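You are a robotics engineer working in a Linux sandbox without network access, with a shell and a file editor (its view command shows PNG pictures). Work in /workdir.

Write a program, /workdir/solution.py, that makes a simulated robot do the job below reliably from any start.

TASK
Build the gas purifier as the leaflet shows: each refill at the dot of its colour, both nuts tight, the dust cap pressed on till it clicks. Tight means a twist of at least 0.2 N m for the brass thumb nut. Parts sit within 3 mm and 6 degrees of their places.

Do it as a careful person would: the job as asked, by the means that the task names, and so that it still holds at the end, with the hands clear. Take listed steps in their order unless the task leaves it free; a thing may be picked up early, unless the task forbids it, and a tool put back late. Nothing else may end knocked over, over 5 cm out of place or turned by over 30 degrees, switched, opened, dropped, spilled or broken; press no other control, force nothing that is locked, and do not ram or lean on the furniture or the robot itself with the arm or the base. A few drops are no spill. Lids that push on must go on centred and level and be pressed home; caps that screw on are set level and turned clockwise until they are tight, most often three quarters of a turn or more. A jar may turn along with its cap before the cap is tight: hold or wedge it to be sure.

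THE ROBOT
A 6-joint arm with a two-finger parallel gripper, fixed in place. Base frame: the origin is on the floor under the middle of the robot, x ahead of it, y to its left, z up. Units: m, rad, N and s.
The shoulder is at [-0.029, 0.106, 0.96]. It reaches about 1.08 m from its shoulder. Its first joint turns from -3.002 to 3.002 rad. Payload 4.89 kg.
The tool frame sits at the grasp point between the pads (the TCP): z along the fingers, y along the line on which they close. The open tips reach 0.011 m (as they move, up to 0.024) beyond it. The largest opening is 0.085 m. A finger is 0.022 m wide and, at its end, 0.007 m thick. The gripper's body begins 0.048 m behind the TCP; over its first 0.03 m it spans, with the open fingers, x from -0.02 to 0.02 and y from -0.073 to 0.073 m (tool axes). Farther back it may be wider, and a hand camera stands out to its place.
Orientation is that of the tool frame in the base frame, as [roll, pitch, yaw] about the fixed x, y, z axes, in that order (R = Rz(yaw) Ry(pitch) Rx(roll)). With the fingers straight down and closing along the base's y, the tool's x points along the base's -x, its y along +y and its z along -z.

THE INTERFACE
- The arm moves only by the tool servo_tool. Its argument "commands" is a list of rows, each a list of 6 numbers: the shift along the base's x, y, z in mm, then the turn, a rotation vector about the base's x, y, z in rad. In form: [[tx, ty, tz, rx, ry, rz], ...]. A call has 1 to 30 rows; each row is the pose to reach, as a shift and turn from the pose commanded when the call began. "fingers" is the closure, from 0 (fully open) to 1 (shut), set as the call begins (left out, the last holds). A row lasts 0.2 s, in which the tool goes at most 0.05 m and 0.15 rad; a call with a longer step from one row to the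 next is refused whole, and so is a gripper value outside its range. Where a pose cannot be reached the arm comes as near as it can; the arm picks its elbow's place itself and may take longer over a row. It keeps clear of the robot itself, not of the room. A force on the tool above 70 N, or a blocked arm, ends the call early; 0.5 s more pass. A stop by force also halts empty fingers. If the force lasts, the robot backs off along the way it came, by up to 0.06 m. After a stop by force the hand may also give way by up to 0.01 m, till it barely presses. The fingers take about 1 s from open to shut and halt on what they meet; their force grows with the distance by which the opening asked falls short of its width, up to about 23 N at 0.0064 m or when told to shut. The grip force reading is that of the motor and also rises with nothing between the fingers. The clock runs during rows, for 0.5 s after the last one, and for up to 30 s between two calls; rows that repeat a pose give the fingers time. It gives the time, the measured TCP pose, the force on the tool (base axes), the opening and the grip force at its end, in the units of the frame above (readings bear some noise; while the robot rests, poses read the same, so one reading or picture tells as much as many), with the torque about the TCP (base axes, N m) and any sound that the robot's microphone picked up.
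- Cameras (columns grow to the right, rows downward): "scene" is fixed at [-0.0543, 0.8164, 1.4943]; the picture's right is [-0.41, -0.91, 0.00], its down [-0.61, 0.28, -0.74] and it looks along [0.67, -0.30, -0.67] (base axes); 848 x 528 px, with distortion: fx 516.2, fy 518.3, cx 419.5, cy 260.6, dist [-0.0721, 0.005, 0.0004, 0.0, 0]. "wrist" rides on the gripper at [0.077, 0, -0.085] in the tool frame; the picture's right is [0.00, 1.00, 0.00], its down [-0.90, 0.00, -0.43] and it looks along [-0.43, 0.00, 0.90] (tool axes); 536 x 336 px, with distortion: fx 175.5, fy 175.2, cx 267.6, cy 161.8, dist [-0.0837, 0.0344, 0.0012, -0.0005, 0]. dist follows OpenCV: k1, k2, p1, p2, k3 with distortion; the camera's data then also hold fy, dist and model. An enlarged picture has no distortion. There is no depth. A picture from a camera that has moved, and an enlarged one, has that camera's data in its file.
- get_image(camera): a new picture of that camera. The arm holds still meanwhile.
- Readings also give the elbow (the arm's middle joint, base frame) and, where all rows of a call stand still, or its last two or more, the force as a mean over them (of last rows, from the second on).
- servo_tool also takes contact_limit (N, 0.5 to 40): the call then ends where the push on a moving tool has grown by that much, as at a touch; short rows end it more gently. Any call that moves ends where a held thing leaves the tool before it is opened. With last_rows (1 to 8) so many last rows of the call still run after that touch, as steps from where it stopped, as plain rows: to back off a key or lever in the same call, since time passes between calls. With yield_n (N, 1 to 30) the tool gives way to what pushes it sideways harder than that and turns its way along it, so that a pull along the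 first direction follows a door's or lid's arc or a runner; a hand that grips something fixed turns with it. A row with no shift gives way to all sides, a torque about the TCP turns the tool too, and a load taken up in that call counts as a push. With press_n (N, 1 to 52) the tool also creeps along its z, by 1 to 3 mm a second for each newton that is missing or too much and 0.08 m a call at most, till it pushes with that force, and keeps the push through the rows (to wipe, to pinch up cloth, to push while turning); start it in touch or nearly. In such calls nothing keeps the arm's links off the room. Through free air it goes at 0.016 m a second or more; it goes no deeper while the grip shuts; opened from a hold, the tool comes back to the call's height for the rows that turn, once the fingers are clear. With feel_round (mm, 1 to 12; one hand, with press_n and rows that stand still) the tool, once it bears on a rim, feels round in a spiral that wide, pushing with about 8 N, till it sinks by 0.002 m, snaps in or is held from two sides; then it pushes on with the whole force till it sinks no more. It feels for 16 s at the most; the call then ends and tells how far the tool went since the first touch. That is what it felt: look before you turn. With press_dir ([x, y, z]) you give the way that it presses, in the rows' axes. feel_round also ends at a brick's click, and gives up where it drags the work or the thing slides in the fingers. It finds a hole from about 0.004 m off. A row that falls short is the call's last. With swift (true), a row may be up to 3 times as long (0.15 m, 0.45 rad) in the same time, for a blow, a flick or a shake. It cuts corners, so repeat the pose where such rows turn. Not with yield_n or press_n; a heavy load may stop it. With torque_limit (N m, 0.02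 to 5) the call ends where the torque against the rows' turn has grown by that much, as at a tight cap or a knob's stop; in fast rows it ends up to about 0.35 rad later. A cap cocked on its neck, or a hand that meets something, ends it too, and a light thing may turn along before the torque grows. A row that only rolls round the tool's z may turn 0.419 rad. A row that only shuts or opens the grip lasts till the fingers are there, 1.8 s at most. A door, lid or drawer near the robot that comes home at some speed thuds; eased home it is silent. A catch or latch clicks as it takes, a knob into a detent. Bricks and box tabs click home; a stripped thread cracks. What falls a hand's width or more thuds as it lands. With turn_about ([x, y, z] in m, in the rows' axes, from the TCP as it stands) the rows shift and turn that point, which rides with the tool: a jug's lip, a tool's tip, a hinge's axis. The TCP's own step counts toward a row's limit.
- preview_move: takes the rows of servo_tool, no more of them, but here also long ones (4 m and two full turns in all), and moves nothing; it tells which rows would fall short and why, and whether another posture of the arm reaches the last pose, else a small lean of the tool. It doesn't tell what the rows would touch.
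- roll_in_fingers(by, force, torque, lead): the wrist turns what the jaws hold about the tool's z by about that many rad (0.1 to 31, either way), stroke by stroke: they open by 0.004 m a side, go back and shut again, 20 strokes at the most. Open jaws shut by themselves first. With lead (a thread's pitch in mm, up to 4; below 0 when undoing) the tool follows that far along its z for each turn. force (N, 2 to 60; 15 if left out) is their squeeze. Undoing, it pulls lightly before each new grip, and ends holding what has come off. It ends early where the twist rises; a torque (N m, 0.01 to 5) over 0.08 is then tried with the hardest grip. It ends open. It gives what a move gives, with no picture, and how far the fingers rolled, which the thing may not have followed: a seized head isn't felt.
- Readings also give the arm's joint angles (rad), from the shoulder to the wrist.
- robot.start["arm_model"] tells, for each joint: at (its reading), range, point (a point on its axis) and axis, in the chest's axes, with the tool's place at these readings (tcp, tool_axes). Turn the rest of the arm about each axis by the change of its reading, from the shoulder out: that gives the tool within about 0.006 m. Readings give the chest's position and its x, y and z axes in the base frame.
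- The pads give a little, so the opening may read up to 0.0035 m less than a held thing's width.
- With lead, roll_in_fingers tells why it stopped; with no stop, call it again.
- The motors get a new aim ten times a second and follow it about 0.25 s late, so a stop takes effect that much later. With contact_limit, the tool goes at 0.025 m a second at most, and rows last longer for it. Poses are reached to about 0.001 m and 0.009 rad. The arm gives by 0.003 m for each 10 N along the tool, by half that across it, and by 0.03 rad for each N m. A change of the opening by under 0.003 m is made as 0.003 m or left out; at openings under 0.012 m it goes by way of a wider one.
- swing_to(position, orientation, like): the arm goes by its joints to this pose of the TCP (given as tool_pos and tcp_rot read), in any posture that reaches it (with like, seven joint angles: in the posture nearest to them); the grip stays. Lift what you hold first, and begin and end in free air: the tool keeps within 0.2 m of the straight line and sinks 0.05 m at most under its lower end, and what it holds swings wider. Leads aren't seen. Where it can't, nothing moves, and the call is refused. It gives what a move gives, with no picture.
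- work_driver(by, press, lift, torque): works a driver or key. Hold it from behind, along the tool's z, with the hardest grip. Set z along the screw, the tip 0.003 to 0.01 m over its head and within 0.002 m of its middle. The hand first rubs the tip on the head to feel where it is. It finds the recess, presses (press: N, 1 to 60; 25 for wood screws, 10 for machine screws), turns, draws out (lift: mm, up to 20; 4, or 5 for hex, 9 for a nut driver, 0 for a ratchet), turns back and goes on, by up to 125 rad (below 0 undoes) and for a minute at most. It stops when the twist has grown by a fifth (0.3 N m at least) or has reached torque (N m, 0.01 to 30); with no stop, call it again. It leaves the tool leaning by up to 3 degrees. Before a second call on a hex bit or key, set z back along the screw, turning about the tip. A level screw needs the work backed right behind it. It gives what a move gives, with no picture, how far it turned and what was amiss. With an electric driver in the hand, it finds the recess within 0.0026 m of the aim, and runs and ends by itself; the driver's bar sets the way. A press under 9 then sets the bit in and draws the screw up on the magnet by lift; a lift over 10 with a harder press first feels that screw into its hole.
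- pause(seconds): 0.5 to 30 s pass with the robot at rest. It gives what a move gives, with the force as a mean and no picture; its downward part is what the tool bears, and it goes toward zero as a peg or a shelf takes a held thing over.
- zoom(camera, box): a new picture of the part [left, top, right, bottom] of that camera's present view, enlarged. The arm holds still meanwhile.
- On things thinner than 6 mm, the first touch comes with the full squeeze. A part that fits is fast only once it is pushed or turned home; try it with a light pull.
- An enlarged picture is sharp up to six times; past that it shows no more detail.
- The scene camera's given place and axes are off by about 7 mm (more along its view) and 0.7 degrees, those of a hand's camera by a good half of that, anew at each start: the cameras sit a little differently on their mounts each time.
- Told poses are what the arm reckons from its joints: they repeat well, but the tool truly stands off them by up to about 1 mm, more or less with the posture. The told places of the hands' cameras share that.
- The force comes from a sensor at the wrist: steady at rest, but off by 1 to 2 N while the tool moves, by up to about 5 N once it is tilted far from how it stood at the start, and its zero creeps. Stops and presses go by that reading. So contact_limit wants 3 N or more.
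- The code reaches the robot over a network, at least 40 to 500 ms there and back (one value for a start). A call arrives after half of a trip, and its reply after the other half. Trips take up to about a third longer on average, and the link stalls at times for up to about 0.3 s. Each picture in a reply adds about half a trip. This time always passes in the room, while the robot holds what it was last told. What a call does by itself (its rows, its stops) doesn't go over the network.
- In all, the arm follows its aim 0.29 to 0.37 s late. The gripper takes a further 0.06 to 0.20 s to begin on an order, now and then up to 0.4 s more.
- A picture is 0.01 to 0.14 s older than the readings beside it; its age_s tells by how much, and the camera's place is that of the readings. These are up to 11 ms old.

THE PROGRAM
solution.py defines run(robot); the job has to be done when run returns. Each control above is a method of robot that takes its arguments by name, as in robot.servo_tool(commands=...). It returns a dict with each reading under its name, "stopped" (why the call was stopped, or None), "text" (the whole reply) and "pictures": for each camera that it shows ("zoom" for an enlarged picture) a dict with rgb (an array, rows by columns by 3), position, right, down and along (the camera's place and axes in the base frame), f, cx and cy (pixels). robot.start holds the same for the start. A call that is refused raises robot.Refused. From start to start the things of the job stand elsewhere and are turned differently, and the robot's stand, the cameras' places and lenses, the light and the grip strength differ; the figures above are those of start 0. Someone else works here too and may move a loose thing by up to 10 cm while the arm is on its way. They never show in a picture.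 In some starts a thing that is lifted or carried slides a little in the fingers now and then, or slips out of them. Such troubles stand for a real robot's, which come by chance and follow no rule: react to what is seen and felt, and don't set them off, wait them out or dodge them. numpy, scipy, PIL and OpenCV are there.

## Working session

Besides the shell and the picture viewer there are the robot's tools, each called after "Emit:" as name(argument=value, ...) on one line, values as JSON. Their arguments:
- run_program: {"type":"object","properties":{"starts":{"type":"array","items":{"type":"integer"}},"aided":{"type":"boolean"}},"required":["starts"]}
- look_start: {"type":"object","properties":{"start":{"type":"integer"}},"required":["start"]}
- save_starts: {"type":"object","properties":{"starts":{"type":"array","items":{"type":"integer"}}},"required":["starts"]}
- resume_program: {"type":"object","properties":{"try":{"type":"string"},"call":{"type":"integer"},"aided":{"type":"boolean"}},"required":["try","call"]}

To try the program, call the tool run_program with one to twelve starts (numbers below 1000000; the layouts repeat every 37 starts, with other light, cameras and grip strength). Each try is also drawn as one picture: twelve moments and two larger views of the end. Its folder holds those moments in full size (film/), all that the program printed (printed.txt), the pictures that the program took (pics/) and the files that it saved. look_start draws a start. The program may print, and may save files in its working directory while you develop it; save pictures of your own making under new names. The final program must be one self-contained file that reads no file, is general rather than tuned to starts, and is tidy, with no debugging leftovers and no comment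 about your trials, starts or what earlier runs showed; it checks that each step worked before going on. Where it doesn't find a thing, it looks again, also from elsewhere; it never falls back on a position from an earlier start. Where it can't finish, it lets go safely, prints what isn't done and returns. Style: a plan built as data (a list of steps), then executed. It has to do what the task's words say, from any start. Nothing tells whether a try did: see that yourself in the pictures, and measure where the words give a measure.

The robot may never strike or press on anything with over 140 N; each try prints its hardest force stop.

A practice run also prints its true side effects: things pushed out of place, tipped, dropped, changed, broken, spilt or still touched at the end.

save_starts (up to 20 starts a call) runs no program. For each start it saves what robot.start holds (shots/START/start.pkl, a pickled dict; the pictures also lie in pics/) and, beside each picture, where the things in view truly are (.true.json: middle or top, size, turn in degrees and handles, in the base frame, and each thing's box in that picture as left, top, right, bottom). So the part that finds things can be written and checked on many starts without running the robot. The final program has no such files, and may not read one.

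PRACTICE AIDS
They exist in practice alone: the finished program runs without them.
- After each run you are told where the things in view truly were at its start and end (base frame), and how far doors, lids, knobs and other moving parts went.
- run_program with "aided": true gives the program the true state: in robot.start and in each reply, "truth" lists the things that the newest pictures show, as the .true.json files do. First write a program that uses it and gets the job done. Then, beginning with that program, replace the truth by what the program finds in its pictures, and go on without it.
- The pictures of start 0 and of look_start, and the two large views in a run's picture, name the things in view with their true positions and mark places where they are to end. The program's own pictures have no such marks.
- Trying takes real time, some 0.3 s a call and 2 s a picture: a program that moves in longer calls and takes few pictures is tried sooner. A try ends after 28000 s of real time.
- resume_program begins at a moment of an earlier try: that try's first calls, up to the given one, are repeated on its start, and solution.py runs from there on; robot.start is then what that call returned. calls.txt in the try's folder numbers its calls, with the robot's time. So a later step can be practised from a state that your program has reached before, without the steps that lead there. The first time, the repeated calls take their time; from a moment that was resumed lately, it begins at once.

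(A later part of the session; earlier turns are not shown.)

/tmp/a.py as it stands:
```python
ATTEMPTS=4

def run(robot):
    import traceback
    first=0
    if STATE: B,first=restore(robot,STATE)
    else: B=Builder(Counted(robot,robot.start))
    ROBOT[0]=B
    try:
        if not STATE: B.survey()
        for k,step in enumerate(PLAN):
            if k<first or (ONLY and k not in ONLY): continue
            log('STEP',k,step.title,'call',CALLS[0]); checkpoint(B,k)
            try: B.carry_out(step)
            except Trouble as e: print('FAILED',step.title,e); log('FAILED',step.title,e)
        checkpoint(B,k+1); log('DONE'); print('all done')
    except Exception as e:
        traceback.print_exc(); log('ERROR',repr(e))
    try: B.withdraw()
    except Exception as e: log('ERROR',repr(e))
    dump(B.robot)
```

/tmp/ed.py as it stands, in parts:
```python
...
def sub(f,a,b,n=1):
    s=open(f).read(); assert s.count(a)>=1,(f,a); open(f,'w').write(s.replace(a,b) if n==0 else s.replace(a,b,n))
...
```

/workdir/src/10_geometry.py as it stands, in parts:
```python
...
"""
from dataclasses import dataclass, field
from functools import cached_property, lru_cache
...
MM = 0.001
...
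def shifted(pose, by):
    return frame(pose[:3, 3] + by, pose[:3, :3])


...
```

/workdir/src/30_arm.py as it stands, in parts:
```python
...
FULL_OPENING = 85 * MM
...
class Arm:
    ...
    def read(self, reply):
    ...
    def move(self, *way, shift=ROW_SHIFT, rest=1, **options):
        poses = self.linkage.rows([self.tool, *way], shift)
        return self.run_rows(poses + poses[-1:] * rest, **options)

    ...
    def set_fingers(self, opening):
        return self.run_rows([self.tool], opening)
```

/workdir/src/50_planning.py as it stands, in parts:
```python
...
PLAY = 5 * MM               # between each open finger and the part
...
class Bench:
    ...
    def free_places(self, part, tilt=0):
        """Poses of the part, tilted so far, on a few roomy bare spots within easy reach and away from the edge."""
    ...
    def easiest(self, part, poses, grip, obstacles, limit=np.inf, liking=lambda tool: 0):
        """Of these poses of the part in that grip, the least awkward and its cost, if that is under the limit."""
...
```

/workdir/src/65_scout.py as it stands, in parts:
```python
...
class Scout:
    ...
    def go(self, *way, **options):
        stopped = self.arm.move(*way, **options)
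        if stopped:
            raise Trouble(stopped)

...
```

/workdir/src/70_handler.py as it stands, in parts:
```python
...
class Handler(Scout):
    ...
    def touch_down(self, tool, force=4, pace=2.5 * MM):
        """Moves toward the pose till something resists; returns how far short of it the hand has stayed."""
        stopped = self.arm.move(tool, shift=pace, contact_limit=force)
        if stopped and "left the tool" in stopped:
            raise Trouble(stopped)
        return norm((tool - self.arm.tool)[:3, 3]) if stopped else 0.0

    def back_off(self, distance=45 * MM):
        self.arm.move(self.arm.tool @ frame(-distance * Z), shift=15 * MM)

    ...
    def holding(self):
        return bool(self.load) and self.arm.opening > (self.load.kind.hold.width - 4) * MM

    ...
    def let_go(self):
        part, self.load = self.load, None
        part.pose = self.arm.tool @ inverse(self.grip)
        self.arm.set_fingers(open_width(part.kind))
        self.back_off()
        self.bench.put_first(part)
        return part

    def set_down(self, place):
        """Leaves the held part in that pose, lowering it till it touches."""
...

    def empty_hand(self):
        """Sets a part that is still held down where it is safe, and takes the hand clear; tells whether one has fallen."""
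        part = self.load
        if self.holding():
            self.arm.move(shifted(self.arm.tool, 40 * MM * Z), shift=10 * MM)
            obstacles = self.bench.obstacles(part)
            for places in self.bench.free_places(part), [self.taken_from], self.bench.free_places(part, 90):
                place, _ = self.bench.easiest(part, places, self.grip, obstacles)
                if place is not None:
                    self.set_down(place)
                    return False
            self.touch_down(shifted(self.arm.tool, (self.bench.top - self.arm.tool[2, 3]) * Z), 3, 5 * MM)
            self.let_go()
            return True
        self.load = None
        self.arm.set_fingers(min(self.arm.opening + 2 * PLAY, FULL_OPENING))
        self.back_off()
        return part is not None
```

```bash
cd /workdir && cat src/75_builder.py src/80_plan.py src/90_run.py src/dev_run.py src/dev_x.py src/dev_log.py src/dev_ckpt.py; cat build.sh dev.sh lg.sh off.py
```

```text
# ---------------------------------------------------------------------------------------------
# Building the parts in
# ---------------------------------------------------------------------------------------------

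ATTEMPTS = 7
SEATED = 2.5                # mm that a part may stand over its seat
TWIST = 0.28                # N m on each nut
PITCH = 1.0                 # mm, of the studs' thread


@dataclass(frozen=True)
class Step:
    """A part, its seat on the base in mm, and the way in which it goes on."""
    title: str
    kind: Kind
    seat: tuple
    entry: float            # the height at which it first meets what it goes on
    action: object


class Builder(Handler):
    """Carries out the steps. Heights are those of a part's underside over the bench top, in mm."""

    def __init__(self, robot):
        super().__init__(robot)
        self.seat = None        # the held part's pose on the base

    def carry_out(self, step):
        doubts = 0
        for _ in range(ATTEMPTS):
            try:
                if not self.built_in(step):
                    self.fetch(step, doubts)
                    self.bring(step)
                return step.action(self, step)
            except (Trouble, self.robot.Refused) as trouble:
                print(f"{step.title}: {trouble}")
                log("TROUBLE", trouble)
                doubts = max(doubts + 1, 2 * self.empty_hand())
        raise Trouble(f"{ATTEMPTS} attempts have failed")

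    def built_in(self, step):
        """The part that is on the step's seat, or None."""
        seat = apply(self.base.pose, np.array(step.seat) * MM + step.kind.middle)
        return next((thing for thing in self.bench.things
                     if thing.kind is step.kind and thing.built_in and norm(thing.middle - seat) < 25 * MM), None)

    def seats(self, step):
        """The poses in which the part may be let go."""
        height = step.entry if step.kind is RING else step.seat[2]
        return spins(step.kind, self.base.pose @ frame(np.array([*step.seat[:2], height]) * MM))

    def blindness(self, tool):
        """The cost of a hand whose camera stands away from the base's dots."""
        return 1.5 * (1 + tool[:3, 0] @ self.base.pose[:3, 1])

    def fetch(self, step, doubts):
        """Takes a part up in a grip with which it can go on; one that lies badly is first stood on a bare spot."""
        for _ in range(5):
            part, doubts = self.locate(step.kind, doubts), 0
            if self.on_holder(part):
                self.unseat(part)
                continue
            carry = self.bench.best_carry(part, top_grips(part.kind), self.seats(step), self.blindness)
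            log("carry", carry and (carry.cost, round(np.arcsin(carry.grip[0, 2]) / DEG), round(bearing((inverse(self.base.pose) @ carry.left @ carry.grip)[:3, 0]) / DEG)))
            if carry:
                self.seat = inverse(self.base.pose) @ carry.left
                return self.pick(part, carry)
            carry = self.bench.way_round(part)
            log("stage", carry and (carry.cost, round(np.arcsin(carry.grip[0, 2]) / DEG), [round(np.arccos(-(p @ carry.grip)[2, 2]) / DEG) for p in (carry.taken, carry.left)], carry.left[2, 2], np.round(carry.left[:3, 3] / MM)))
            if not carry:
                break
            self.pick(part, carry)
            self.set_down(carry.left)
        self.bench.put_last(part)
        raise Trouble(f"there is no room to grip the {part.kind.name}")

    def hand_at(self, height):
        """The tool's pose with the held part over its seat."""
        return self.base.pose @ shifted(self.seat, (height * MM - self.seat[2, 3]) * Z) @ self.grip

    def height(self):
        return (inverse(self.base.pose) @ self.arm.tool @ inverse(self.grip))[2, 3] / MM

    def bring(self, step):
        """Carries the part high over its seat, and turns the hand as the base now needs it."""
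        high = max(CARRY_HEIGHT / MM, step.entry + 30)
        before = shifted(self.hand_at(high), -(40 if step.kind.round else 100) * MM * self.base.pose[:3, 1])
        self.travel(before if self.arm.linkage.solve(shifted(before, 20 * MM * Z)) else self.hand_at(high))
        self.follow_base()
        self.measure_load()
        seat, _ = self.bench.easiest(self.load, self.seats(step), self.grip, self.bench.obstacles(self.load),
                                     liking=self.blindness)
        if seat is None:
            raise Trouble("there is no room for the hand at the seat")
        self.seat = inverse(self.base.pose) @ seat
        self.travel(self.hand_at(high))

    def line_up(self, height):
        """Holds the part at that height and right over its seat, by a close look at both."""
        self.go(self.hand_at(height + 8), shift=25 * MM)
        self.measure_load()
        kind = self.load.kind
        if kind is not BAR:     # which hides the dots
            self.see_base()
        foot = kind.corners[kind.corners[:, 2] < MM]
        for _ in range(5):
            self.go(self.hand_at(height), shift=4 * MM)
            miss = apply((self.hand_at(height) - self.arm.tool) @ inverse(self.grip), foot)
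            log("miss", norm(miss[:, :2]).max() / MM, np.ptp(miss[:, 2]) / MM)
            if norm(miss[:, :2]).max() < (0.8 if kind.round else 0.5) * MM:
                break
        log("lined", (inverse(self.base.pose @ frame(self.seat[:3, 3])) @ self.arm.tool @ inverse(self.grip))[:3, 3] / MM)

    def lower(self, height):
        """Lowers the part toward that height till it bears on something; returns how far over it it has stayed."""
        self.touch_down(shifted(self.arm.tool, (height - 4 - self.height()) * MM * Z))
        log("lower", (inverse(self.base.pose @ frame(self.seat[:3, 3])) @ self.arm.tool @ inverse(self.grip))[:3, 3] / MM, self.arm.force, self.arm.torque)
        return self.height() - height

    def insert(self, step, height):
        """Lowers the part onto what it goes on, down to that height; where it meets a rim, it feels for the hole."""
        for _ in range(3):
            self.line_up(step.entry + 3)
            if self.lower(height) < SEATED:
                return
            self.arm.press(8, feel_round=2.5)
            log("feel", self.arm.reply["text"].split("chest axes")[1][50:])
            if self.lower(height) < SEATED:
                return
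        if self.height() > step.entry - 4:
            raise Trouble(f"the {step.kind.name} does not go on")

    def leave(self):
        """Lets the part go on its seat."""
        part = self.let_go()
        part.pose, part.built_in = self.base.pose @ self.seat, True
        return part

    def feel_top(self, part, tool):
        """How far the part stands over its seat, as the fingertips feel its top from that pose."""
        self.go(shifted(tool, 20 * MM * Z), opening=part.kind.hold.gap * MM, rest=3)
        self.touch_down(shifted(tool, -7.5 * MM * Z), 4, 4 * MM)
        log("top", (self.arm.tool[2, 3] - tool[2, 3]) / MM, self.arm.force)
        return (self.arm.tool[2, 3] - tool[2, 3]) / MM

    def tamp(self, part, force=8):
        """Feels whether the part sits on its seat, and pushes it down where it stands proud."""
        kind, here = part.kind, self.arm.tool
        gap = kind.hold.gap * MM
        tool = frame(apply(part.pose, kind.hold.top * MM * Z) - fingertip(gap) * here[:3, 2], here[:3, :3])
        tool = shifted(tool, min(11 * MM, kind.hold.width * MM / 2) * np.tan(angle_between(-Z, here[:3, 2])) * Z)
        proud = self.feel_top(part, tool)
        for circling in 1, 2:
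            if proud > SEATED:
                self.arm.press(force, 10, circling * MM)
                proud = self.feel_top(part, tool)
        self.go(shifted(tool, 30 * MM * Z))
        if not -2 * SEATED < proud < SEATED:
            part.pose, part.built_in = shifted(part.pose, max(proud, 0) * MM / 2 * Z), False
            raise Trouble(f"the top of the {kind.name} is {proud:+.0f} mm off")

    def lay_on(self, step):
        self.insert(step, step.seat[2])
        self.tamp(self.leave())

    def press_on(self, step):
        """Presses the cap on till it clicks."""
        clicks = self.arm.clicks
        self.insert(step, step.entry - 2)
        for force, options in (14, {}), (19, {}), (19, {"feel_round": 2}):
            if self.arm.clicks == clicks:
                self.arm.press(force, **options)
                log("press", self.height(), self.arm.force)
        if self.arm.clicks == clicks and self.height() > step.entry - 4:
            raise Trouble("the dust cap does not go on")
        part = self.leave()
        if self.arm.clicks == clicks:
            self.tamp(part, 26)

    def see_ring(self, seat):
        """The pose of the ring that lies on the boss, seated or cocked to any side."""
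        self.see_base()
        seat = self.base.pose @ seat
        view, middle, best = self.wrist.shoot(padded(apply(seat, RING.corners), 18 * MM)), apply(seat, RING.middle), (0, None)
        for tilt, high in [(0, X), *((22 * DEG, heading(angle * DEG)) for angle in range(0, 360, 45))]:
            pose = turned(seat, turn(tilt * cross(high, Z)), middle)
            ring = Thing(RING, shifted(pose, np.sin(tilt) * (20 * Z - 9 * high) * MM))
            spread = (3 * MM, 3 * MM, 1 * MM, 0.1, 0.1, 0) if tilt else (0.5 * MM,) * 3 + (0.02, 0.02, 0)
            for _ in range(2):
                share = fit([view], [ring], [Freedom(ring, spread, ring.middle)], 3 * MM if tilt else 1.5 * MM, [self.base])
            best = max(best, (share + rate(ring, [view]), ring), key=lambda pair: pair[0])
        log("ring", best[0], (apply(inverse(seat), best[1].middle) - RING.middle) / MM, np.arccos(best[1].pose[2, 2]) / DEG, bearing(-(inverse(view.tool) @ best[1].pose)[:3, 2]) / DEG, view=view, things=[best[1]])
        if best[0] < 0.9:
            raise Trouble("the seal ring has not landed on its boss")
        return best[1].pose

    def settle(self, ring, seat):
        """Draws a cocked ring to the middle of its boss, and pushes its high side down."""
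        seat, obstacles = self.base.pose @ seat, self.bench.obstacles(ring)
        off = (ring.middle - seat[:3, 3]) * [1, 1, 0]
        aside = off * min(1, 7 * MM / norm(off))
        tool = min((pose @ top_grip(RING) for pose in spins(RING, seat)),
                   key=lambda tool: self.blindness(tool) + angle_between(tool[:3, 0], self.arm.tool[:3, 0]) / 2 + sum(
                       self.bench.strain(shifted(tool, by), open_width(RING), obstacles, 0.16) for by in (0 * off, aside)))
        log("settle", bearing((inverse(seat) @ tool)[:3, 0]) / DEG, [self.bench.room(shifted(tool, by), open_width(RING), obstacles) / MM for by in (0 * off, aside)])
        self.travel(shifted(tool, aside + 30 * MM * Z), open_width(RING))
        self.touch_down(shifted(tool, aside), 4, 5 * MM)
        self.arm.set_fingers(37.5 * MM)
        log("hoop", self.arm.opening / MM, self.arm.reply["grasp_force"], (self.arm.tool - tool)[:3, 3] / MM)
        self.arm.move(shifted(self.arm.tool, (tool - self.arm.tool)[:3, 3] * [1, 1, 0] + 0.7 * MM * unit(off)), shift=2 * MM, contact_limit=3)
        log("drawn", (self.arm.tool - tool)[:3, 3] / MM, self.arm.force)
        self.arm.set_fingers(46 * MM)
        tool = shifted(tool, (fingertip(26 * MM) - fingertip(RING.hold.width * MM) - 0.2 * MM) * Z)
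        self.arm.move(shifted(tool, 30 * MM * Z))
        for gap, height in (22, BOSS_TOP - PLATE - 0.5), (30, 5):
            self.arm.set_fingers(gap * MM)
            self.arm.move(shifted(tool, (height - 3) * MM * Z), shift=4 * MM, contact_limit=6)
            log("tamp", gap, (self.arm.tool - tool)[2, 3] / MM - height, self.arm.force)
            if self.arm.tool[2, 3] > tool[2, 3] + (height + 0.5) * MM:
                self.arm.press(6, 8, 1 * MM)
                log("tamp2", gap, (self.arm.tool - tool)[2, 3] / MM - height, self.arm.force)
            self.arm.move(shifted(tool, 22 * MM * Z))
        self.arm.move(shifted(tool, 50 * MM * Z), opening=open_width(RING))

    def drop_on(self, step):
        """Drops a ring round the spigot, and settles it on the boss till it is seen to lie flat."""
        self.line_up(step.entry)
        ring, seat = self.let_go(), frame(np.array(step.seat) * MM)
        for _ in range(5):
            ring.pose = self.see_ring(seat)
            if ring.pose[2, 2] > np.cos(4 * DEG) and ring.middle[2] < (self.base.pose @ seat)[2, 3] + 5 * MM:
                ring.pose, ring.built_in = self.base.pose @ seat, True
                return
            self.settle(ring, seat)
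        raise Trouble("the seal ring does not go down round its boss")

    def see_nut(self, nut):
        """Takes up where the nut is on its stud; returns how far over its seat it stands, or None if it is not there."""
        view, tries = self.wrist.shoot(padded(nut.corners, 15 * MM)), []
        for up in range(0, 20, 4):
            seen = Thing(NUT, shifted(self.base.pose @ self.seat, up * MM * Z))
            tries.append((fit([view], [seen], [Freedom(seen, (1 * MM, 1 * MM, 3 * MM, 0, 0, 0), seen.middle)], 3 * MM), seen.pose))
        share, pose = max(tries, key=lambda pair: pair[0])
        log("nut", share, (inverse(self.base.pose) @ pose)[:3, 3] / MM, (inverse(self.base.pose) @ self.arm.tool)[:3, 3] / MM, view=view, things=[Thing(NUT, pose)])
        if share < 0.55:
            return None
        nut.pose = pose
        return (pose - self.base.pose @ self.seat)[2, 3] / MM

    def come_to_nut(self, nut):
        """Brings the open fingers over the nut on its stud, and makes sure that it is there."""
        grip = top_grip(NUT)
        for _ in range(2):
            seat, _ = self.bench.easiest(nut, spins(NUT, self.base.pose @ self.seat), grip,
                                         self.bench.obstacles(nut), liking=self.blindness)
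            if seat is None:
                raise Trouble("there is no room for the hand at the thumb nut")
            self.travel(shifted(seat @ grip, 35 * MM * Z), open_width(NUT))
            if self.see_nut(nut) is not None:
                return
            self.follow_base()
        nut.built_in = False
        raise Trouble("the thumb nut is not on its stud")

    def screw_on(self, step):
        """Sets a nut on its stud, unless one is there, and turns it till it is down on the bar and tight."""
        if self.load:
            self.insert(step, step.entry - 6)
            self.leave()
        nut, self.seat = self.built_in(step), frame(np.array(step.seat) * MM)
        self.come_to_nut(nut)
        for _ in range(8):
            place = np.r_[nut.pose[:2, 3], (self.base.pose @ self.seat @ top_grip(NUT))[2, 3]]
            self.touch_down(frame(place, axes_from(self.arm.tool[:3, 0], -Z)), 6, 5 * MM)
            tight = "twist" in (self.arm.read(self.robot.roll_in_fingers(by=31, lead=PITCH, torque=TWIST)) or "")
            log("roll", self.arm.reply["stopped"], self.arm.reply["text"].split("chest axes")[1][50:], self.arm.torque, self.arm.opening / MM)
            self.arm.set_fingers(open_width(NUT))
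            proud = self.see_nut(nut)
            if proud is None:
                raise Trouble("the thumb nut is out of sight")
            if tight and proud < SEATED + 1:
                return self.back_off()
            if tight:       # it binds on the way down
                self.arm.read(self.robot.roll_in_fingers(by=-4))
        raise Trouble("the thumb nut does not come tight")

    def withdraw(self):
        """Leaves the hand empty and well clear of everything."""
        if self.load:
            self.empty_hand()
        self.arm.move(shifted(self.arm.tool, 0.08 * Z))


# ---------------------------------------------------------------------------------------------
# The plan
# ---------------------------------------------------------------------------------------------

STATIONS = tuple(zip(("blue", "green", "black"), COLUMNS, REFILLS))
PLAN = [
    Step("dust cap on the port", CAP, (*PORT, 31), 42, Builder.press_on),
    *(Step(f"seal ring at the {colour} dot", RING, (x, ROW, 26.5), SPIGOT_TOP + 2, Builder.drop_on)
      for colour, x, _ in STATIONS),
    *(Step(f"frit at the {colour} dot", FRIT, (x, ROW, 40.5), SPIGOT_TOP, Builder.lay_on)
      for colour, x, _ in STATIONS),
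    *(Step(f"{refill.name} at its dot", refill, (x, ROW, 49.5), SPIGOT_TOP, Builder.lay_on)
      for _, x, refill in STATIONS),
    *(Step(f"sleeve at the {colour} dot", SLEEVE, (x, ROW, 31.5), 122, Builder.lay_on)
      for colour, x, _ in STATIONS),
    *(Step(f"sleeve head at the {colour} dot", HEAD, (x, ROW, 125.5), 133.5, Builder.lay_on)
      for colour, x, _ in STATIONS),
    Step("clamp bar over the studs", BAR, (0, ROW, 145.5), STUD_TOP, Builder.lay_on),
    *(Step(f"thumb nut at the {colour} end", NUT, (x, ROW, 157.5), STUD_TOP, Builder.screw_on)
      for colour, x in (("blue", -108), ("black", 108))),
    Step("first thumb nut still tight", NUT, (-108, ROW, 157.5), STUD_TOP, Builder.screw_on),
]


def run(robot):
    builder, left = Builder(robot), list(PLAN)
    try:
        builder.survey()
        while left:
            builder.carry_out(left[0])
            print(f"Done: {left.pop(0).title}")
    except (Trouble, robot.Refused) as trouble:
        print(f"Giving up: {trouble}")
        print("Not done:", "; ".join(step.title for step in left))
    builder.withdraw()

def run(robot):
    import traceback
    first=0
    if STATE: B,first=restore(robot,STATE)
    else: B=Builder(Counted(robot,robot.start))
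    ROBOT[0]=B
    try:
        if not STATE: B.survey()
        for k,step in enumerate(PLAN):
            if k<first or (ONLY and k not in ONLY): continue
            log('STEP',k,step.title,'call',CALLS[0]); checkpoint(B,k)
            try: B.carry_out(step)
            except Trouble as e: print('FAILED',step.title,e); log('FAILED',step.title,e)
        checkpoint(B,k+1); log('DONE'); print('all done')
    except Exception as e:
        traceback.print_exc(); log('ERROR',repr(e))
    try: B.withdraw()
    except Exception as e: log('ERROR',repr(e))
    dump(B.robot)

LAST=[None]
class Spy(Counted):
    def __getattr__(s,n):
        f=Counted.__getattr__(s,n)
        def g(**k):
            r=f(**k)
            if n=='zoom':
                for t in r.get('truth') or []:
                    L=TRUTH.setdefault(t['name'],[])
                    if all(norm(np.array(t['centre'])-o['centre'])>.005 for o in L): L.append(t)
            return r
        return g
NAMES={'yellow dust cap':CAP,'bronze frit':FRIT,'sleeve head':HEAD,'brass thumb nut':NUT}
def scatter(B,kinds,rng):
    bench,arm=B.bench,B.arm
    for part in [t for k,n in kinds for t in bench.loose(k)[:n]]:
        try:
            carry=bench.best_carry(part,top_grips(part.kind),[shifted(part.pose,0.0*Z)]+spins(part.kind,part.pose))
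            if not carry: continue
            B.pick(part,carry); t=shifted(arm.tool,0.13*Z); B.go(t,rest=0)
            t=turned(t,turn(rng.uniform(25,55)*DEG*t[:3,1]),t[:3,3]); B.go(t)
            B.load=None; bench.forget(part); arm.set_fingers(open_width(part.kind)); log('dropped',part.kind.name)
        except Trouble as e: log('TROUBLE',e); B.empty_hand()
def run(robot):
    import traceback
    B=Builder(Spy(robot,robot.start)); ROBOT[0]=B; rng=np.random.default_rng(int(robot.start['tool_pos'][0]*1e4)%1000)
    try:
        B.survey(); bench=B.bench; arm=B.arm
        scatter(B,[(CAP,1),(NUT,2),(HEAD,3),(FRIT,2)],rng)
        TRUTH.clear(); log('SWEEP2'); B.sweep(); checkpoint(B,0); print(list(TRUTH))
        for name,kind in NAMES.items():
            for t in list(TRUTH.get(name,[])):
                log('truth',name,t['centre'],t['tilt'],t['yaw'],t['foot_top_z'])
                if t['centre'][2]>0.7 and (t['tilt']>5 or kind is CAP):
                    p=Thing(kind,frame(np.array(t['centre'])-kind.middle))
                    vs=B.look_round(padded(p.corners,NEAR)); log('odd',name,t['tilt'],view=vs[-1],things=[p])
        if 'yellow dust cap' not in TRUTH or 'brass thumb nut' not in TRUTH:
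            for p in bench.loose(CAP)+bench.loose(NUT):
                vs=B.look_round(padded(p.corners,NEAR)); log('odd',p.kind.name,-1,view=vs[-1],things=[p])
    except Exception as e:
        traceback.print_exc(); log('ERROR',repr(e))
    dump(B.robot)


import pickle, time
LOG=[]; TRUTH={}; SHOW=True; ROBOT=[None]; VIEWS=[]
_shoot=Camera.crop
def _logged(self,*a):
    v=_shoot(self,*a); v.index=len(VIEWS)
    VIEWS.append(dict(name=self.name,tool=v.tool,opening=self.arm.opening,position=v.told[:3,3],right=v.told[:3,0],down=v.told[:3,1],along=v.told[:3,2],f=v.f,cx=v.centre[0],cy=v.centre[1]))
    return v
Camera.crop=_logged
LOGF=[None]
def log(tag,*a,view=None,things=(),only=True):
    if not only: return
    def f(x):
        if isinstance(x,np.ndarray): return '['+' '.join('%.2f'%y for y in x.ravel())+']'
        return '%.2f'%x if isinstance(x,(float,np.floating)) else str(x).replace('\n',' | ')
    if LOGF[0] is None: LOGF[0]=open('log.txt','w')
    t=ROBOT[0].arm.reply['t'] if ROBOT[0] else 0
    LOGF[0].write('%6.1f %s%s %s\n'%(t,tag,'' if view is None else '#%d'%view.index,' '.join(map(f,a)))); LOGF[0].flush()
    if view is not None: LOG.append(dict(tag=tag,view=view.index,cam=view.camera.pose,things=[(t.kind.name,t.pose) for t in things],all=[(t.kind.name,t.pose) for t in ROBOT[0].bench.things] if ROBOT[0] and ROBOT[0].bench else []))
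def dump(robot):
    pickle.dump(dict(log=LOG,views=VIEWS,truth=TRUTH,start=robot.start,white=ROBOT[0].wrist.white),open('log.pkl','wb'))


import base64, zlib, copy, io
CALLS=[0]
class Counted:
    def __init__(s,robot,start): s._r=robot; s.start=start; s.Refused=robot.Refused
    def __getattr__(s,n):
        f=getattr(s._r,n)
        def g(**k):
            r=f(**k); CALLS[0]+=1; return r
        return g
KINDS={k.name:k for k in [*[v for v in list(globals().values()) if isinstance(v,Kind)],*REFILLS,RING]}
class P(pickle.Pickler):
    def persistent_id(s,o): return ('kind',o.name) if isinstance(o,Kind) else None
class U(pickle.Unpickler):
    def persistent_load(s,p): return KINDS[p[1]]
def pack(B,extra):
    st=dict(B.robot.start); st['pictures']={k:dict(v,rgb=v['rgb'].shape) for k,v in st['pictures'].items()}; st.pop('truth',None)
    b=B.bench; ids={id(t):i for i,t in enumerate(b.things)}
    D=dict(start=st,cam=B.wrist.pose,white=B.wrist.white,top=b.top,things=[(t.kind,dict((k,v) for k,v in t.__dict__.items() if k!='kind')) for t in b.things],base=ids[id(B.base)],
           maps=[m.astype(np.float32) for m in (b.clutter,b.boards,b.bare)],reply={k:v for k,v in B.arm.reply.items() if k not in('pictures','truth')},calls=CALLS[0],extra=extra)
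    f=io.BytesIO(); P(f).dump(D); return zlib.compress(f.getvalue())
def checkpoint(B,k):
    open('ck%02d_call%d.bin'%(k,CALLS[0]),'wb').write(pack(B,k))
def restore(robot,blob):
    D=U(io.BytesIO(zlib.decompress(base64.b64decode(blob)))).load(); st=D['start']
    for v in st['pictures'].values(): v['rgb']=np.full(v['rgb'],128,np.uint8)
    B=Builder(Counted(robot,st)); B.wrist.pose,B.wrist.white=D['cam'],D['white']; B.arm.read(D['reply']); CALLS[0]=D['calls']
    b=B.bench=Bench(B.arm.linkage,D['top']); b.clutter,b.boards,b.bare=[m.astype(float) for m in D['maps']]
    for kind,d in D['things']:
        t=Thing(kind,d['pose']); t.__dict__.update(d); b.things.append(t)
    B.base=b.things[D['base']]
    return B,D['extra']
STATE=None; ONLY=None
#!/bin/bash
cd /workdir; cat src/[1-8]*.py "$@" > solution.py; python3 -c "import ast;ast.parse(open('solution.py').read())"
#!/bin/bash
# dev.sh [RUNDIR STEP|-] [ONLY python expr] [runfile]
cd /workdir; : > /tmp/dev_state.py
if [ -n "$1" ] && [ "$1" != "-" ]; then f=$(ls runs/$1/ck$(printf %02d $2)_*); echo "STATE='$(base64 -w0 $f)'" >> /tmp/dev_state.py; echo $f; fi
[ -n "$3" ] && echo "ONLY=$3" >> /tmp/dev_state.py
./build.sh src/dev_log.py src/dev_ckpt.py /tmp/dev_state.py ${4:-src/dev_run.py}
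#!/bin/bash
# lg.sh RUNPATTERN [egrep pattern]
for d in /workdir/runs/$1; do echo "== $(basename $d)"; grep -v -E " (near|far|round|calview)#" $d/log.txt | grep -E "${2:-.}" | sed 's/np.float64//g' | cut -c1-${3:-230}; done
import glob,pickle,sys,time,json
for f in sorted(glob.glob('/workdir/src/[1-8]*.py')): exec(compile(open(f).read(),f,'exec'))
from mont import mont
log=lambda *a,**k:None
class FakeRobot:
    def __init__(s,start): s.start=start
class Run:
    def __init__(s,d):
        d=glob.glob(f'/workdir/runs/{d}')[0] if not d.startswith('/') else d
        s.d=d; s.n=int(d.split('start')[1]); s.D=D=pickle.load(open(d+'/log.pkl','rb')); s.arm=Arm(FakeRobot(D['start']))
        s.C={k:Camera(s.arm,k) for k in ('wrist','scene')}; s.W=s.C['wrist']; s.files=sorted(glob.glob(d+'/pics/*_zoom.png'),key=lambda f:int(f.split('/')[-1].split('_')[0])); s.log=D['log']; s.cache={}; s.files=s.files[len(s.files)-len(D['views']):]
        for e in s.log:
            if e['tag']=='cal': s.W.pose=e['cam']; s.base=Thing(BASE,e['things'][0][1])
        first=[e for e in s.log if e['tag']=='first']
        if first: s.W.balance(s.view(first[0]['view']).rgb)
        if 'white' in D: s.W.white=D['white']
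    def view(s,k):
        if k not in s.cache:
            e=s.D['views'][k]; s.cache[k]=View(s.C[e['name']],dict(e,rgb=cv2.imread(s.files[k])[...,::-1].copy()),e['tool'],e['opening'])
        return s.cache[k]
    def views(s,*tags): return [s.view(e['view']) for e in s.log if e['tag'] in tags]
    @property
    def truth(s):
        J=json.load(open(glob.glob(f'/workdir/shots/{s.n%37}/**/*scene.true.json',recursive=True)[0])); return J if isinstance(J,list) else J['things']
    @property
    def zone(s):
        c=s.base.middle; c[2]=s.base.pose[2,3]; out=unit((c-s.arm.linkage.root)*[1,1,0]); return frame(c,axes_from(np.cross(out,Z),Z))
def kind_of(name): return next(k for k in globals().values() if isinstance(k,Kind) and k.name==name) if 'refill' not in name else next(k for k in REFILLS if k.name==name)
def draw(view,things,k=1,others=()):
    im=cv2.resize(view.rgb[...,::-1],None,fx=k,fy=k,interpolation=cv2.INTER_CUBIC).copy()
    for t in things:
        p,_=open_edges(view,t,others)
        for u in view.project(apply(t.pose,p)): cv2.circle(im,tuple(np.rint((u+.5)*k-.5).astype(int).tolist()),0 if k<2 else 1,(255,0,255),-1)
    return im
class Old(Run):
    def __init__(s,d):
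        s.d=d; s.n=int(d.split('start')[1]); D=pickle.load(open(d+'/log.pkl','rb')); s.arm=Arm(FakeRobot(pickle.load(open(f'shots/{s.n}/start.pkl','rb'))))
        s.C={k:Camera(s.arm,k) for k in ('wrist','scene')}; s.W=s.C['wrist']; s.files=sorted(glob.glob(d+'/pics/*_zoom.png')); s.cache={}
        s.D=dict(views=D['log']); s.log=[dict(tag={'survey':'near'}.get(e['tag'],e['tag']),view=k) for k,e in enumerate(D['log'])]
        s.W.pose,_,bp=pickle.load(open('v/cal.pkl','rb'))[d.replace('/workdir/','')]; s.base=Thing(BASE,shifted(bp,-.001*Z)); s.W.balance(*[v.rgb for v in s.views('near')])
OLD=sorted(glob.glob('runs/00[78]_*'),key=lambda d:int(d.split('start')[1]))
def runs(*pats):
    for p in pats:
        for d in (OLD if p=='old' else sorted(glob.glob('/workdir/runs/'+p))):
            R=Old(d) if '/007_' in d or '/008_' in d else Run(d)
            R.W.balance(*[v.rgb for v in R.views('near','far')]); yield R
def patch(view,things,size=.12,px=240,others=()):
    c=view.project(things[0].middle); k=px/(size*view.scale(things[0].middle)); A=np.array([[k,0,px/2-k*c[0]],[0,k,px/2-k*c[1]]])
    im=cv2.warpAffine(view.rgb[...,::-1],A,(px,px),flags=cv2.INTER_CUBIC)
    for t in things:
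        p,_=open_edges(view,t,others)
        for u in view.project(apply(t.pose,p)): cv2.circle(im,tuple(np.rint((u-c)*k+px/2).astype(int).tolist()),0,(255,0,255),-1)
    return im
def load_ck(run,k):
    import base64
    g=globals(); 
    if 'restore' not in g:
        g.setdefault('log',lambda *a,**k:None); exec(open('/workdir/src/dev_ckpt.py').read(),g)
    f=glob.glob(f'/workdir/runs/{run}/ck{k:02d}_*')[0]
    class R0: Refused=Exception
    return restore(R0(),base64.b64encode(open(f,'rb').read()))[0]
```

```bash
cd /workdir && cat > /tmp/e.py <<'EOF'
exec(open('/workdir/v/ed.py').read())
s=open(H).read()
i=s.index("    def empty_hand(self):")
s=s[:i]+'''    def put_aside(self):
        """Sets the held part down on a bare spot, or where it was taken from, or else right below."""
        part, bench = self.load, self.bench
        self.go(shifted(self.arm.tool, 40 * MM * Z), shift=10 * MM)
        obstacles = bench.obstacles(part)
        for places in bench.free_places(part), [self.taken_from], bench.free_places(part, 90):
            place, _ = bench.easiest(part, places, self.grip, obstacles)
            if place is not None:
                return self.set_down(place)
        self.touch_down(shifted(self.arm.tool, (bench.top - self.arm.tool[2, 3]) * Z), 3, 5 * MM)
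        self.let_go()

    def empty_hand(self):
        """Leaves the hand empty, open and drawn back; tells whether a part has fallen from it."""
        for _ in range(3):
            if self.holding():
                with suppress(Trouble, self.robot.Refused):
                    self.put_aside()
        fallen, self.load = self.load is not None, None
        with suppress(self.robot.Refused):
            self.arm.set_fingers(min(self.arm.opening + 2 * PLAY, FULL_OPENING))
            self.back_off()
        return fallen
'''
open(H,'w').write(s)
sub(G,"from dataclasses import","from contextlib import suppress\nfrom dataclasses import")
sub(B,'''        if self.load:
            self.empty_hand()
        self.arm.move(shifted(self.arm.tool, 0.08 * Z))''','''        if self.load:
            self.empty_hand()
        with suppress(self.robot.Refused):
            self.arm.move(shifted(self.arm.tool, 0.08 * Z))''')
EOF
python3 /tmp/e.py; cat v/ed.py; echo "ATTEMPTS=4" > /tmp/a.py; cat src/dev_run.py >> /tmp/a.py; ./dev.sh - - "" /tmp/a.py
```

```text
import os; os.chdir('/workdir')
def sub(f,a,b,n=1):
    s=open(f).read(); assert s.count(a)>=1,(f,a); open(f,'w').write(s.replace(a,b) if n==0 else s.replace(a,b,n))
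def cut(f,start,end,new=''):
    s=open(f).read(); i=s.index(start); j=s.index(end,i); open(f,'w').write(s[:i]+new+s[j:])
G,T,A,V,F,P,D,FI,SE,SC,H,B,PL=['src/'+n+'.py' for n in '10_geometry 20_things 30_arm 40_views 45_fitting 50_planning 55_depth 60_finding 62_search 65_scout 70_handler 75_builder 80_plan'.split()]
```

```bash
cd /workdir && ./lg.sh '046_*' 'SWEEP2|spot|truth|odd|TROUBLE|ERROR|dropped' 200 | awk '/^==/{f=0;print} /SWEEP2/{f=1} f||/TROUBLE|ERROR/{print}' | grep -v -E "spot (clamp|seal|blue|green|black|sleeve \[)" | head -150
```

```text
== 046_start19
 180.1 TROUBLE stopped in row 1: the held thing left the tool; the commanded pose is now the measured one
 197.5 SWEEP2 
 228.5 spot dust cap [((1.58), array([786., 182., 766.]), 90)]
 228.5 spot thumb nut [((1.81), array([854., 139., 768.]), 0)]
 228.5 spot frit [((1.82), array([375., 677., 768.]), 0), ((1.76), array([481., 571., 768.]), 0), ((1.62), array([372., 446., 763.]), 90)]
 228.5 spot sleeve head [((1.53), array([815., 334., 772.]), 0), ((1.48), array([951., 202., 773.]), 0), ((1.38), array([890., 273., 777.]), 27)]
 228.5 truth bronze frit [0.374, 0.679, 0.768] 0 -45.00 [0.764, 0.773]
 228.5 truth bronze frit [0.372, 0.447, 0.762] 90 -96.00 [0.75, 0.774]
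 266.0 odd#44 bronze frit 90
 266.0 truth bronze frit [0.481, 0.572, 0.768] 0 -33.00 [0.764, 0.773]
 266.0 truth sleeve head [0.815, 0.335, 0.772] 0 132.00 [0.758, 0.786]
 266.0 truth sleeve head [0.89, 0.274, 0.772] 0 41.00 [0.758, 0.786]
 266.0 truth sleeve head [0.952, 0.204, 0.772] 0 -7.00 [0.758, 0.786]
 273.7 odd#47 dust cap -1
 280.2 odd#50 thumb nut -1
== 046_start26
 105.5 TROUBLE the thumb nut is not where it was seen
 111.2 TROUBLE the thumb nut is not where it was seen
 163.8 TROUBLE the frit is not where it was seen
 184.1 SWEEP2 
 214.4 spot dust cap [((1.49), array([694., 236., 766.]), 90)]
 214.4 spot thumb nut [((1.87), array([654., 279., 765.]), 0), ((1.83), array([760., 173., 765.]), 0)]
 214.4 spot frit [((1.78), array([269., 714., 768.]), 0), ((1.77), array([375., 608., 768.]), 0), ((1.71), array([325., 607., 762.]), 0)]
 214.4 spot sleeve head [((1.66), array([757., 230., 773.]), 0), ((1.6), array([706., 370., 773.]), 0), ((1.32), array([868., 121., 764.]), 0)]
 214.4 truth bronze frit [0.269, 0.714, 0.768] 0 -45.00 [0.764, 0.773]
 214.4 truth bronze frit [0.324, 0.607, 0.762] 180 118.00 [0.758, 0.767]
 247.9 odd#45 bronze frit 180
 247.9 truth bronze frit [0.375, 0.608, 0.768] 0 -45.00 [0.764, 0.773]
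 247.9 truth sleeve head [0.706, 0.37, 0.772] 0 -48.00 [0.758, 0.786]
 247.9 truth sleeve head [0.757, 0.231, 0.772] 0 -168.00 [0.758, 0.786]
 247.9 truth sleeve head [0.868, 0.122, 0.764] 0 -87.00 [0.75, 0.778]
 255.2 odd#48 dust cap -1
 261.3 odd#51 thumb nut -1
 267.9 odd#54 thumb nut -1
== 046_start3
 167.1 TROUBLE the sleeve head is not where it was seen
 203.5 SWEEP2 
 235.4 spot dust cap [((1.6), array([721., 190., 767.]), 0)]
 235.4 spot thumb nut [((1.83), array([782., 138., 768.]), 0), ((1.39), array([630., 269., 765.]), 155)]
 235.4 spot frit [((1.74), array([310., 686., 768.]), 0), ((1.67), array([433., 463., 754.]), 0)]
 235.4 spot sleeve head [((1.57), array([842., 185., 775.]), 0), ((0.95), array([733., 293., 774.]), 0), ((0.78), array([786., 238., 779.]), 125)]
 235.4 truth bronze frit [0.31, 0.686, 0.768] 0 -47.00 [0.764, 0.773]
 235.4 truth bronze frit [0.347, 0.548, 0.771] 55 -42.00 [0.756, 0.785]
 272.2 odd#45 bronze frit 55
 272.2 truth bronze frit [0.432, 0.463, 0.754] 180 57.00 [0.75, 0.759]
 278.8 odd#48 bronze frit 180
 278.8 truth sleeve head [0.732, 0.292, 0.776] 28 0.00 [0.752, 0.799]
 285.6 odd#51 sleeve head 28
 285.6 truth sleeve head [0.782, 0.237, 0.776] 31 -76.00 [0.753, 0.799]
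 292.0 odd#54 sleeve head 31
 292.0 truth sleeve head [0.841, 0.184, 0.772] 0 -45.00 [0.758, 0.786]
 298.3 odd#57 dust cap -1
 304.7 odd#60 thumb nut -1
 311.2 odd#63 thumb nut -1
== 046_start9
 161.4 TROUBLE the frit is not where it was seen
 179.9 SWEEP2 
 206.6 spot dust cap [((1.61), array([762., 293., 766.]), 0)]
 206.6 spot thumb nut [((1.56), array([603., 373., 758.]), 0), ((1.49), array([797., 246., 771.]), 90)]
 206.6 spot frit [((1.75), array([446., 678., 769.]), 0), ((1.74), array([339., 784., 769.]), 0), ((1.7), array([386., 720., 768.]), 0)]
 206.6 spot sleeve head [((1.55), array([895., 324., 774.]), 0), ((1.31), array([825., 342., 777.]), 0), ((1.24), array([772., 394., 781.]), 48)]
 206.6 truth bronze frit [0.339, 0.785, 0.768] 0 -45.00 [0.764, 0.773]
 206.6 truth bronze frit [0.387, 0.721, 0.769] 36 -66.00 [0.755, 0.782]
 243.3 odd#45 bronze frit 36
 243.3 truth bronze frit [0.445, 0.679, 0.768] 0 -45.00 [0.764, 0.773]
 243.3 truth sleeve head [0.771, 0.391, 0.776] 26 -48.00 [0.752, 0.799]
 249.3 odd#48 sleeve head 26
 249.3 truth sleeve head [0.823, 0.343, 0.774] 11 -68.00 [0.756, 0.792]
 254.4 odd#51 sleeve head 11
 254.4 truth sleeve head [0.895, 0.324, 0.772] 0 95.00 [0.758, 0.786]
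 259.4 odd#54 dust cap -1
 264.9 odd#57 thumb nut -1
 271.0 odd#60 thumb nut -1
```

Emit:
run_program(starts=[4,14,22,24], aided=true)

```text
start 4: the program ran to its end; ended at 1667 s after 707 calls; force stops 0; side effects: none; picture: runs/047_start4/film.png
truly, at the start (base frame, m): purifier base middle [0.52, 0.537, 0.838], turned 68.0 degrees; red seal ring middle [0.214, 0.728, 0.768], turned -47.0 degrees; bronze frit middle [0.265, 0.776, 0.768], turned -47.0 degrees; blue moisture refill middle [0.472, 0.739, 0.794], turned 176.0 degrees; clear sleeve middle [0.735, 0.592, 0.801], turned 8.0 degrees; sleeve head middle [0.7, 0.396, 0.772], turned -45.0 degrees; red seal ring middle [0.266, 0.673, 0.768], turned -47.0 degrees; bronze frit middle [0.316, 0.722, 0.768], turned -47.0 degrees; green oxygen refill middle [0.29, 0.946, 0.786], turned 86.0 degrees; clear sleeve middle [0.902, 0.39, 0.801], turned 156.0 degrees; sleeve head middle [0.753, 0.343, 0.772], turned -45.0 degrees; red seal ring middle [0.317, 0.619, 0.768], turned -47.0 degrees; bronze frit middle [0.368, 0.667, 0.768], turned -47.0 degrees; black hydrocarbon refill middle [0.426, 0.813, 0.794], turned 161.0 degrees; clear sleeve middle [0.749, 0.481, 0.809], turned 126.0 degrees; sleeve head middle [0.806, 0.29, 0.772], turned -45.0 degrees
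truly, at the end (base frame, m): purifier base middle [0.52, 0.537, 0.838], turned 68.0 degrees; red seal ring middle [0.541, 0.601, 0.779], turned -63.0 degrees; bronze frit middle [0.542, 0.602, 0.795], turned 82.0 degrees; blue moisture refill middle [0.498, 0.489, 0.836], turned -65.0 degrees; clear sleeve middle [0.52, 0.546, 0.833], turned 77.0 degrees; sleeve head middle [0.497, 0.489, 0.889], turned -16.0 degrees; red seal ring middle [0.519, 0.545, 0.779], turned 9.0 degrees; bronze frit middle [0.52, 0.545, 0.795], turned 41.0 degrees; green oxygen refill middle [0.519, 0.545, 0.836], turned 154.0 degrees; clear sleeve middle [0.542, 0.602, 0.833], turned -127.0 degrees; sleeve head middle [0.52, 0.545, 0.889], turned 53.0 degrees; red seal ring middle [0.498, 0.489, 0.779], turned 16.0 degrees; bronze frit middle [0.498, 0.489, 0.795], turned 12.0 degrees; black hydrocarbon refill middle [0.542, 0.601, 0.836], turned 169.0 degrees; clear sleeve middle [0.497, 0.49, 0.833], turned -155.0 degrees; sleeve head middle [0.542, 0.601, 0.889], turned 53.0 degrees
all done

start 14: the program ran to its end; ended at 1997 s after 1077 calls; force stops 0; side effects: none; picture: runs/047_start14/film.png
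truly, at the start (base frame, m): purifier base middle [0.622, 0.541, 0.838], turned -45.0 degrees; red seal ring middle [0.281, 0.729, 0.768], turned -46.0 degrees; bronze frit middle [0.332, 0.778, 0.768], turned -46.0 degrees; blue moisture refill middle [0.614, 0.726, 0.762], turned -98.0 degrees; clear sleeve middle [0.839, 0.566, 0.801], turned 12.0 degrees; sleeve head middle [0.786, 0.453, 0.772], turned -140.0 degrees; red seal ring middle [0.333, 0.675, 0.768], turned -46.0 degrees; bronze frit middle [0.384, 0.723, 0.768], turned -46.0 degrees; green oxygen refill middle [0.347, 0.913, 0.762], turned 42.0 degrees; clear sleeve middle [0.756, 0.543, 0.801], turned 112.0 degrees; sleeve head middle [0.863, 0.369, 0.772], turned -45.0 degrees; red seal ring middle [0.385, 0.621, 0.768], turned -46.0 degrees; bronze frit middle [0.436, 0.669, 0.768], turned -46.0 degrees; black hydrocarbon refill middle [0.436, 0.815, 0.794], turned 41.0 degrees; clear sleeve middle [0.953, 0.477, 0.767], turned 135.0 degrees; sleeve head middle [0.877, 0.29, 0.772], turned -45.0 degrees
truly, at the end (base frame, m): purifier base middle [0.622, 0.541, 0.838], turned -45.0 degrees; red seal ring middle [0.629, 0.538, 0.779], turned -123.0 degrees; bronze frit middle [0.672, 0.496, 0.795], turned -13.0 degrees; blue moisture refill middle [0.587, 0.581, 0.836], turned -158.0 degrees; clear sleeve middle [0.63, 0.538, 0.833], turned -47.0 degrees; sleeve head middle [0.587, 0.581, 0.889], turned 135.0 degrees; red seal ring middle [0.587, 0.58, 0.779], turned 180.0 degrees; bronze frit middle [0.63, 0.539, 0.795], turned -62.0 degrees; green oxygen refill middle [0.63, 0.538, 0.836], turned 31.0 degrees; clear sleeve middle [0.587, 0.581, 0.833], turned 164.0 degrees; sleeve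 head middle [0.671, 0.495, 0.886], turned -109.0 degrees; red seal ring middle [0.474, 0.628, 0.759], turned 68.0 degrees; bronze frit middle [0.587, 0.581, 0.795], turned -48.0 degrees; black hydrocarbon refill middle [0.672, 0.496, 0.836], turned -23.0 degrees; clear sleeve middle [0.672, 0.496, 0.828], turned -171.0 degrees; sleeve head middle [0.63, 0.538, 0.889], turned 30.0 degrees
seal ring at the blue dot: stopped in row 7: the held thing left the tool; the commanded pose is now the measured one
seal ring at the green dot: there is no room to grip the seal ring
seal ring at the black dot: there is no room to grip the seal ring
seal ring at the black dot: there is no room to grip the seal ring
seal ring at the black dot: there is no room to grip the seal ring
seal ring at the black dot: there is no room to grip the seal ring
FAILED seal ring at the black dot 4 attempts have failed
sleeve at the black dot: the top of the sleeve is -6 mm off
sleeve at the black dot: no loose sleeve is to be seen
sleeve at the black dot: no loose sleeve is to be seen
sleeve at the black dot: no loose sleeve is to be seen
FAILED sleeve at the black dot 4 attempts have failed
all done

start 22: the program ran to its end; ended at 1707 s after 862 calls; force stops 0; side effects: none; picture: runs/047_start22/film.png
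truly, at the start (base frame, m): purifier base middle [0.499, 0.502, 0.838], turned -54.0 degrees; red seal ring middle [0.184, 0.7, 0.768], turned -45.0 degrees; bronze frit middle [0.233, 0.75, 0.768], turned -45.0 degrees; blue moisture refill middle [0.511, 0.682, 0.762], turned 52.0 degrees; clear sleeve middle [0.923, 0.324, 0.801], turned 149.0 degrees; sleeve head middle [0.643, 0.383, 0.772], turned 97.0 degrees; red seal ring middle [0.237, 0.647, 0.768], turned -45.0 degrees; bronze frit middle [0.286, 0.697, 0.768], turned -45.0 degrees; green oxygen refill middle [0.297, 0.813, 0.794], turned -45.0 degrees; clear sleeve middle [0.839, 0.435, 0.768], turned -46.0 degrees; sleeve head middle [0.718, 0.308, 0.772], turned -45.0 degrees; red seal ring middle [0.29, 0.594, 0.768], turned -45.0 degrees; bronze frit middle [0.339, 0.643, 0.768], turned -45.0 degrees; black hydrocarbon refill middle [0.35, 0.76, 0.794], turned -45.0 degrees; clear sleeve middle [0.691, 0.586, 0.801], turned -11.0 degrees; sleeve head middle [0.771, 0.255, 0.772], turned -45.0 degrees
truly, at the end (base frame, m): purifier base middle [0.499, 0.502, 0.838], turned -54.0 degrees; red seal ring middle [0.541, 0.449, 0.779], turned -69.0 degrees; bronze frit middle [0.541, 0.448, 0.795], turned -23.0 degrees; blue moisture refill middle [0.471, 0.546, 0.836], turned 158.0 degrees; clear sleeve middle [0.506, 0.498, 0.833], turned -153.0 degrees; sleeve head middle [0.471, 0.546, 0.889], turned -117.0 degrees; red seal ring middle [0.506, 0.498, 0.779], turned -124.0 degrees; bronze frit middle [0.506, 0.497, 0.795], turned -72.0 degrees; green oxygen refill middle [0.506, 0.498, 0.836], turned -68.0 degrees; clear sleeve middle [0.541, 0.448, 0.833], turned -33.0 degrees; sleeve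 head middle [0.506, 0.497, 0.889], turned 21.0 degrees; red seal ring middle [0.471, 0.546, 0.779], turned -34.0 degrees; bronze frit middle [0.471, 0.546, 0.795], turned -22.0 degrees; black hydrocarbon refill middle [0.541, 0.449, 0.836], turned -129.0 degrees; clear sleeve middle [0.471, 0.546, 0.833], turned 35.0 degrees; sleeve head middle [0.541, 0.449, 0.889], turned -71.0 degrees
frit at the black dot: stopped in row 1: the held thing left the tool; the commanded pose is now the measured one
blue refill at its dot: the blue refill is not where it was seen
sleeve head at the black dot: stopped in row 9: the held thing left the tool; the commanded pose is now the measured one
thumb nut at the black end: stopped in row 4: the held thing left the tool; the commanded pose is now the measured one
all done

start 24: the program ran to its end; ended at 507 s after 351 calls; force stops 0; side effects: none; picture: runs/047_start24/film.png
truly, at the start (base frame, m): purifier base middle [0.494, 0.573, 0.838], turned -44.0 degrees; red seal ring middle [0.148, 0.735, 0.768], turned -45.0 degrees; bronze frit middle [0.198, 0.785, 0.768], turned -45.0 degrees; blue moisture refill middle [0.477, 0.754, 0.762], turned 97.0 degrees; clear sleeve middle [0.602, 0.611, 0.801], turned -140.0 degrees; sleeve head middle [0.644, 0.455, 0.772], turned -118.0 degrees; red seal ring middle [0.201, 0.682, 0.768], turned -45.0 degrees; bronze frit middle [0.251, 0.732, 0.768], turned -45.0 degrees; green oxygen refill middle [0.241, 0.877, 0.794], turned 65.0 degrees; clear sleeve middle [0.662, 0.572, 0.801], turned 92.0 degrees; sleeve head middle [0.682, 0.343, 0.772], turned -45.0 degrees; red seal ring middle [0.254, 0.629, 0.768], turned -45.0 degrees; bronze frit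 middle [0.304, 0.679, 0.768], turned -45.0 degrees; black hydrocarbon refill middle [0.402, 0.838, 0.767], turned -60.0 degrees; clear sleeve middle [0.818, 0.322, 0.809], turned 58.0 degrees; sleeve head middle [0.735, 0.29, 0.772], turned -45.0 degrees
truly, at the end (base frame, m): purifier base middle [0.494, 0.573, 0.838], turned -44.0 degrees; red seal ring middle [0.544, 0.529, 0.779], turned -52.0 degrees; bronze frit middle [0.545, 0.528, 0.795], turned -29.0 degrees; blue moisture refill middle [0.477, 0.754, 0.762], turned 97.0 degrees; clear sleeve middle [0.602, 0.611, 0.801], turned -140.0 degrees; sleeve head middle [0.644, 0.455, 0.772], turned -118.0 degrees; red seal ring middle [0.501, 0.57, 0.779], turned -124.0 degrees; bronze frit middle [0.501, 0.57, 0.795], turned -69.0 degrees; green oxygen refill middle [0.241, 0.877, 0.794], turned 65.0 degrees; clear sleeve middle [0.662, 0.572, 0.801], turned 92.0 degrees; sleeve head middle [0.682, 0.343, 0.772], turned -45.0 degrees; red seal ring middle [0.459, 0.612, 0.785], turned -20.0 degrees; bronze frit middle [0.459, 0.612, 0.795], turned -91.0 degrees; black hydrocarbon refill middle [0.402, 0.838, 0.767], turned -60.0 degrees; clear sleeve middle [0.818, 0.322, 0.809], turned 58.0 degrees; sleeve head middle [0.735, 0.29, 0.772], turned -45.0 degrees
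solution.py:1769: RuntimeWarning: invalid value encountered in arccos
  log("stage", carry and (carry.cost, round(np.arcsin(carry.grip[0, 2]) / DEG), [round(np.arccos(-(p @ carry.grip)[2, 2]) / DEG) for p in (carry.taken, carry.left)], carry.left[2, 2], np.round(carry.left[:3, 3] / MM)))
Traceback (most recent call last):
  File "solution.py", line 2086, in run
    try: B.carry_out(step)
         ~~~~~~~~~~~^^^^^^
  File "solution.py", line 1732, in carry_out
    self.fetch(step, doubts)
    ~~~~~~~~~~^^^^^^^^^^^^^^
  File "solution.py", line 1769, in fetch
    log("stage", carry and (carry.cost, round(np.arcsin(carry.grip[0, 2]) / DEG), [round(np.arccos(-(p @ carry.grip)[2, 2]) / DEG) for p in (carry.taken, carry.left)], carry.left[2, 2], np.round(carry.left[:3, 3] / MM)))
                                                                                   ~~~~~^^^^^^^^^^^^^^^^^^^^^^^^^^^^^^^^^^^^^^^^^^
ValueError: cannot convert float NaN to integer
```

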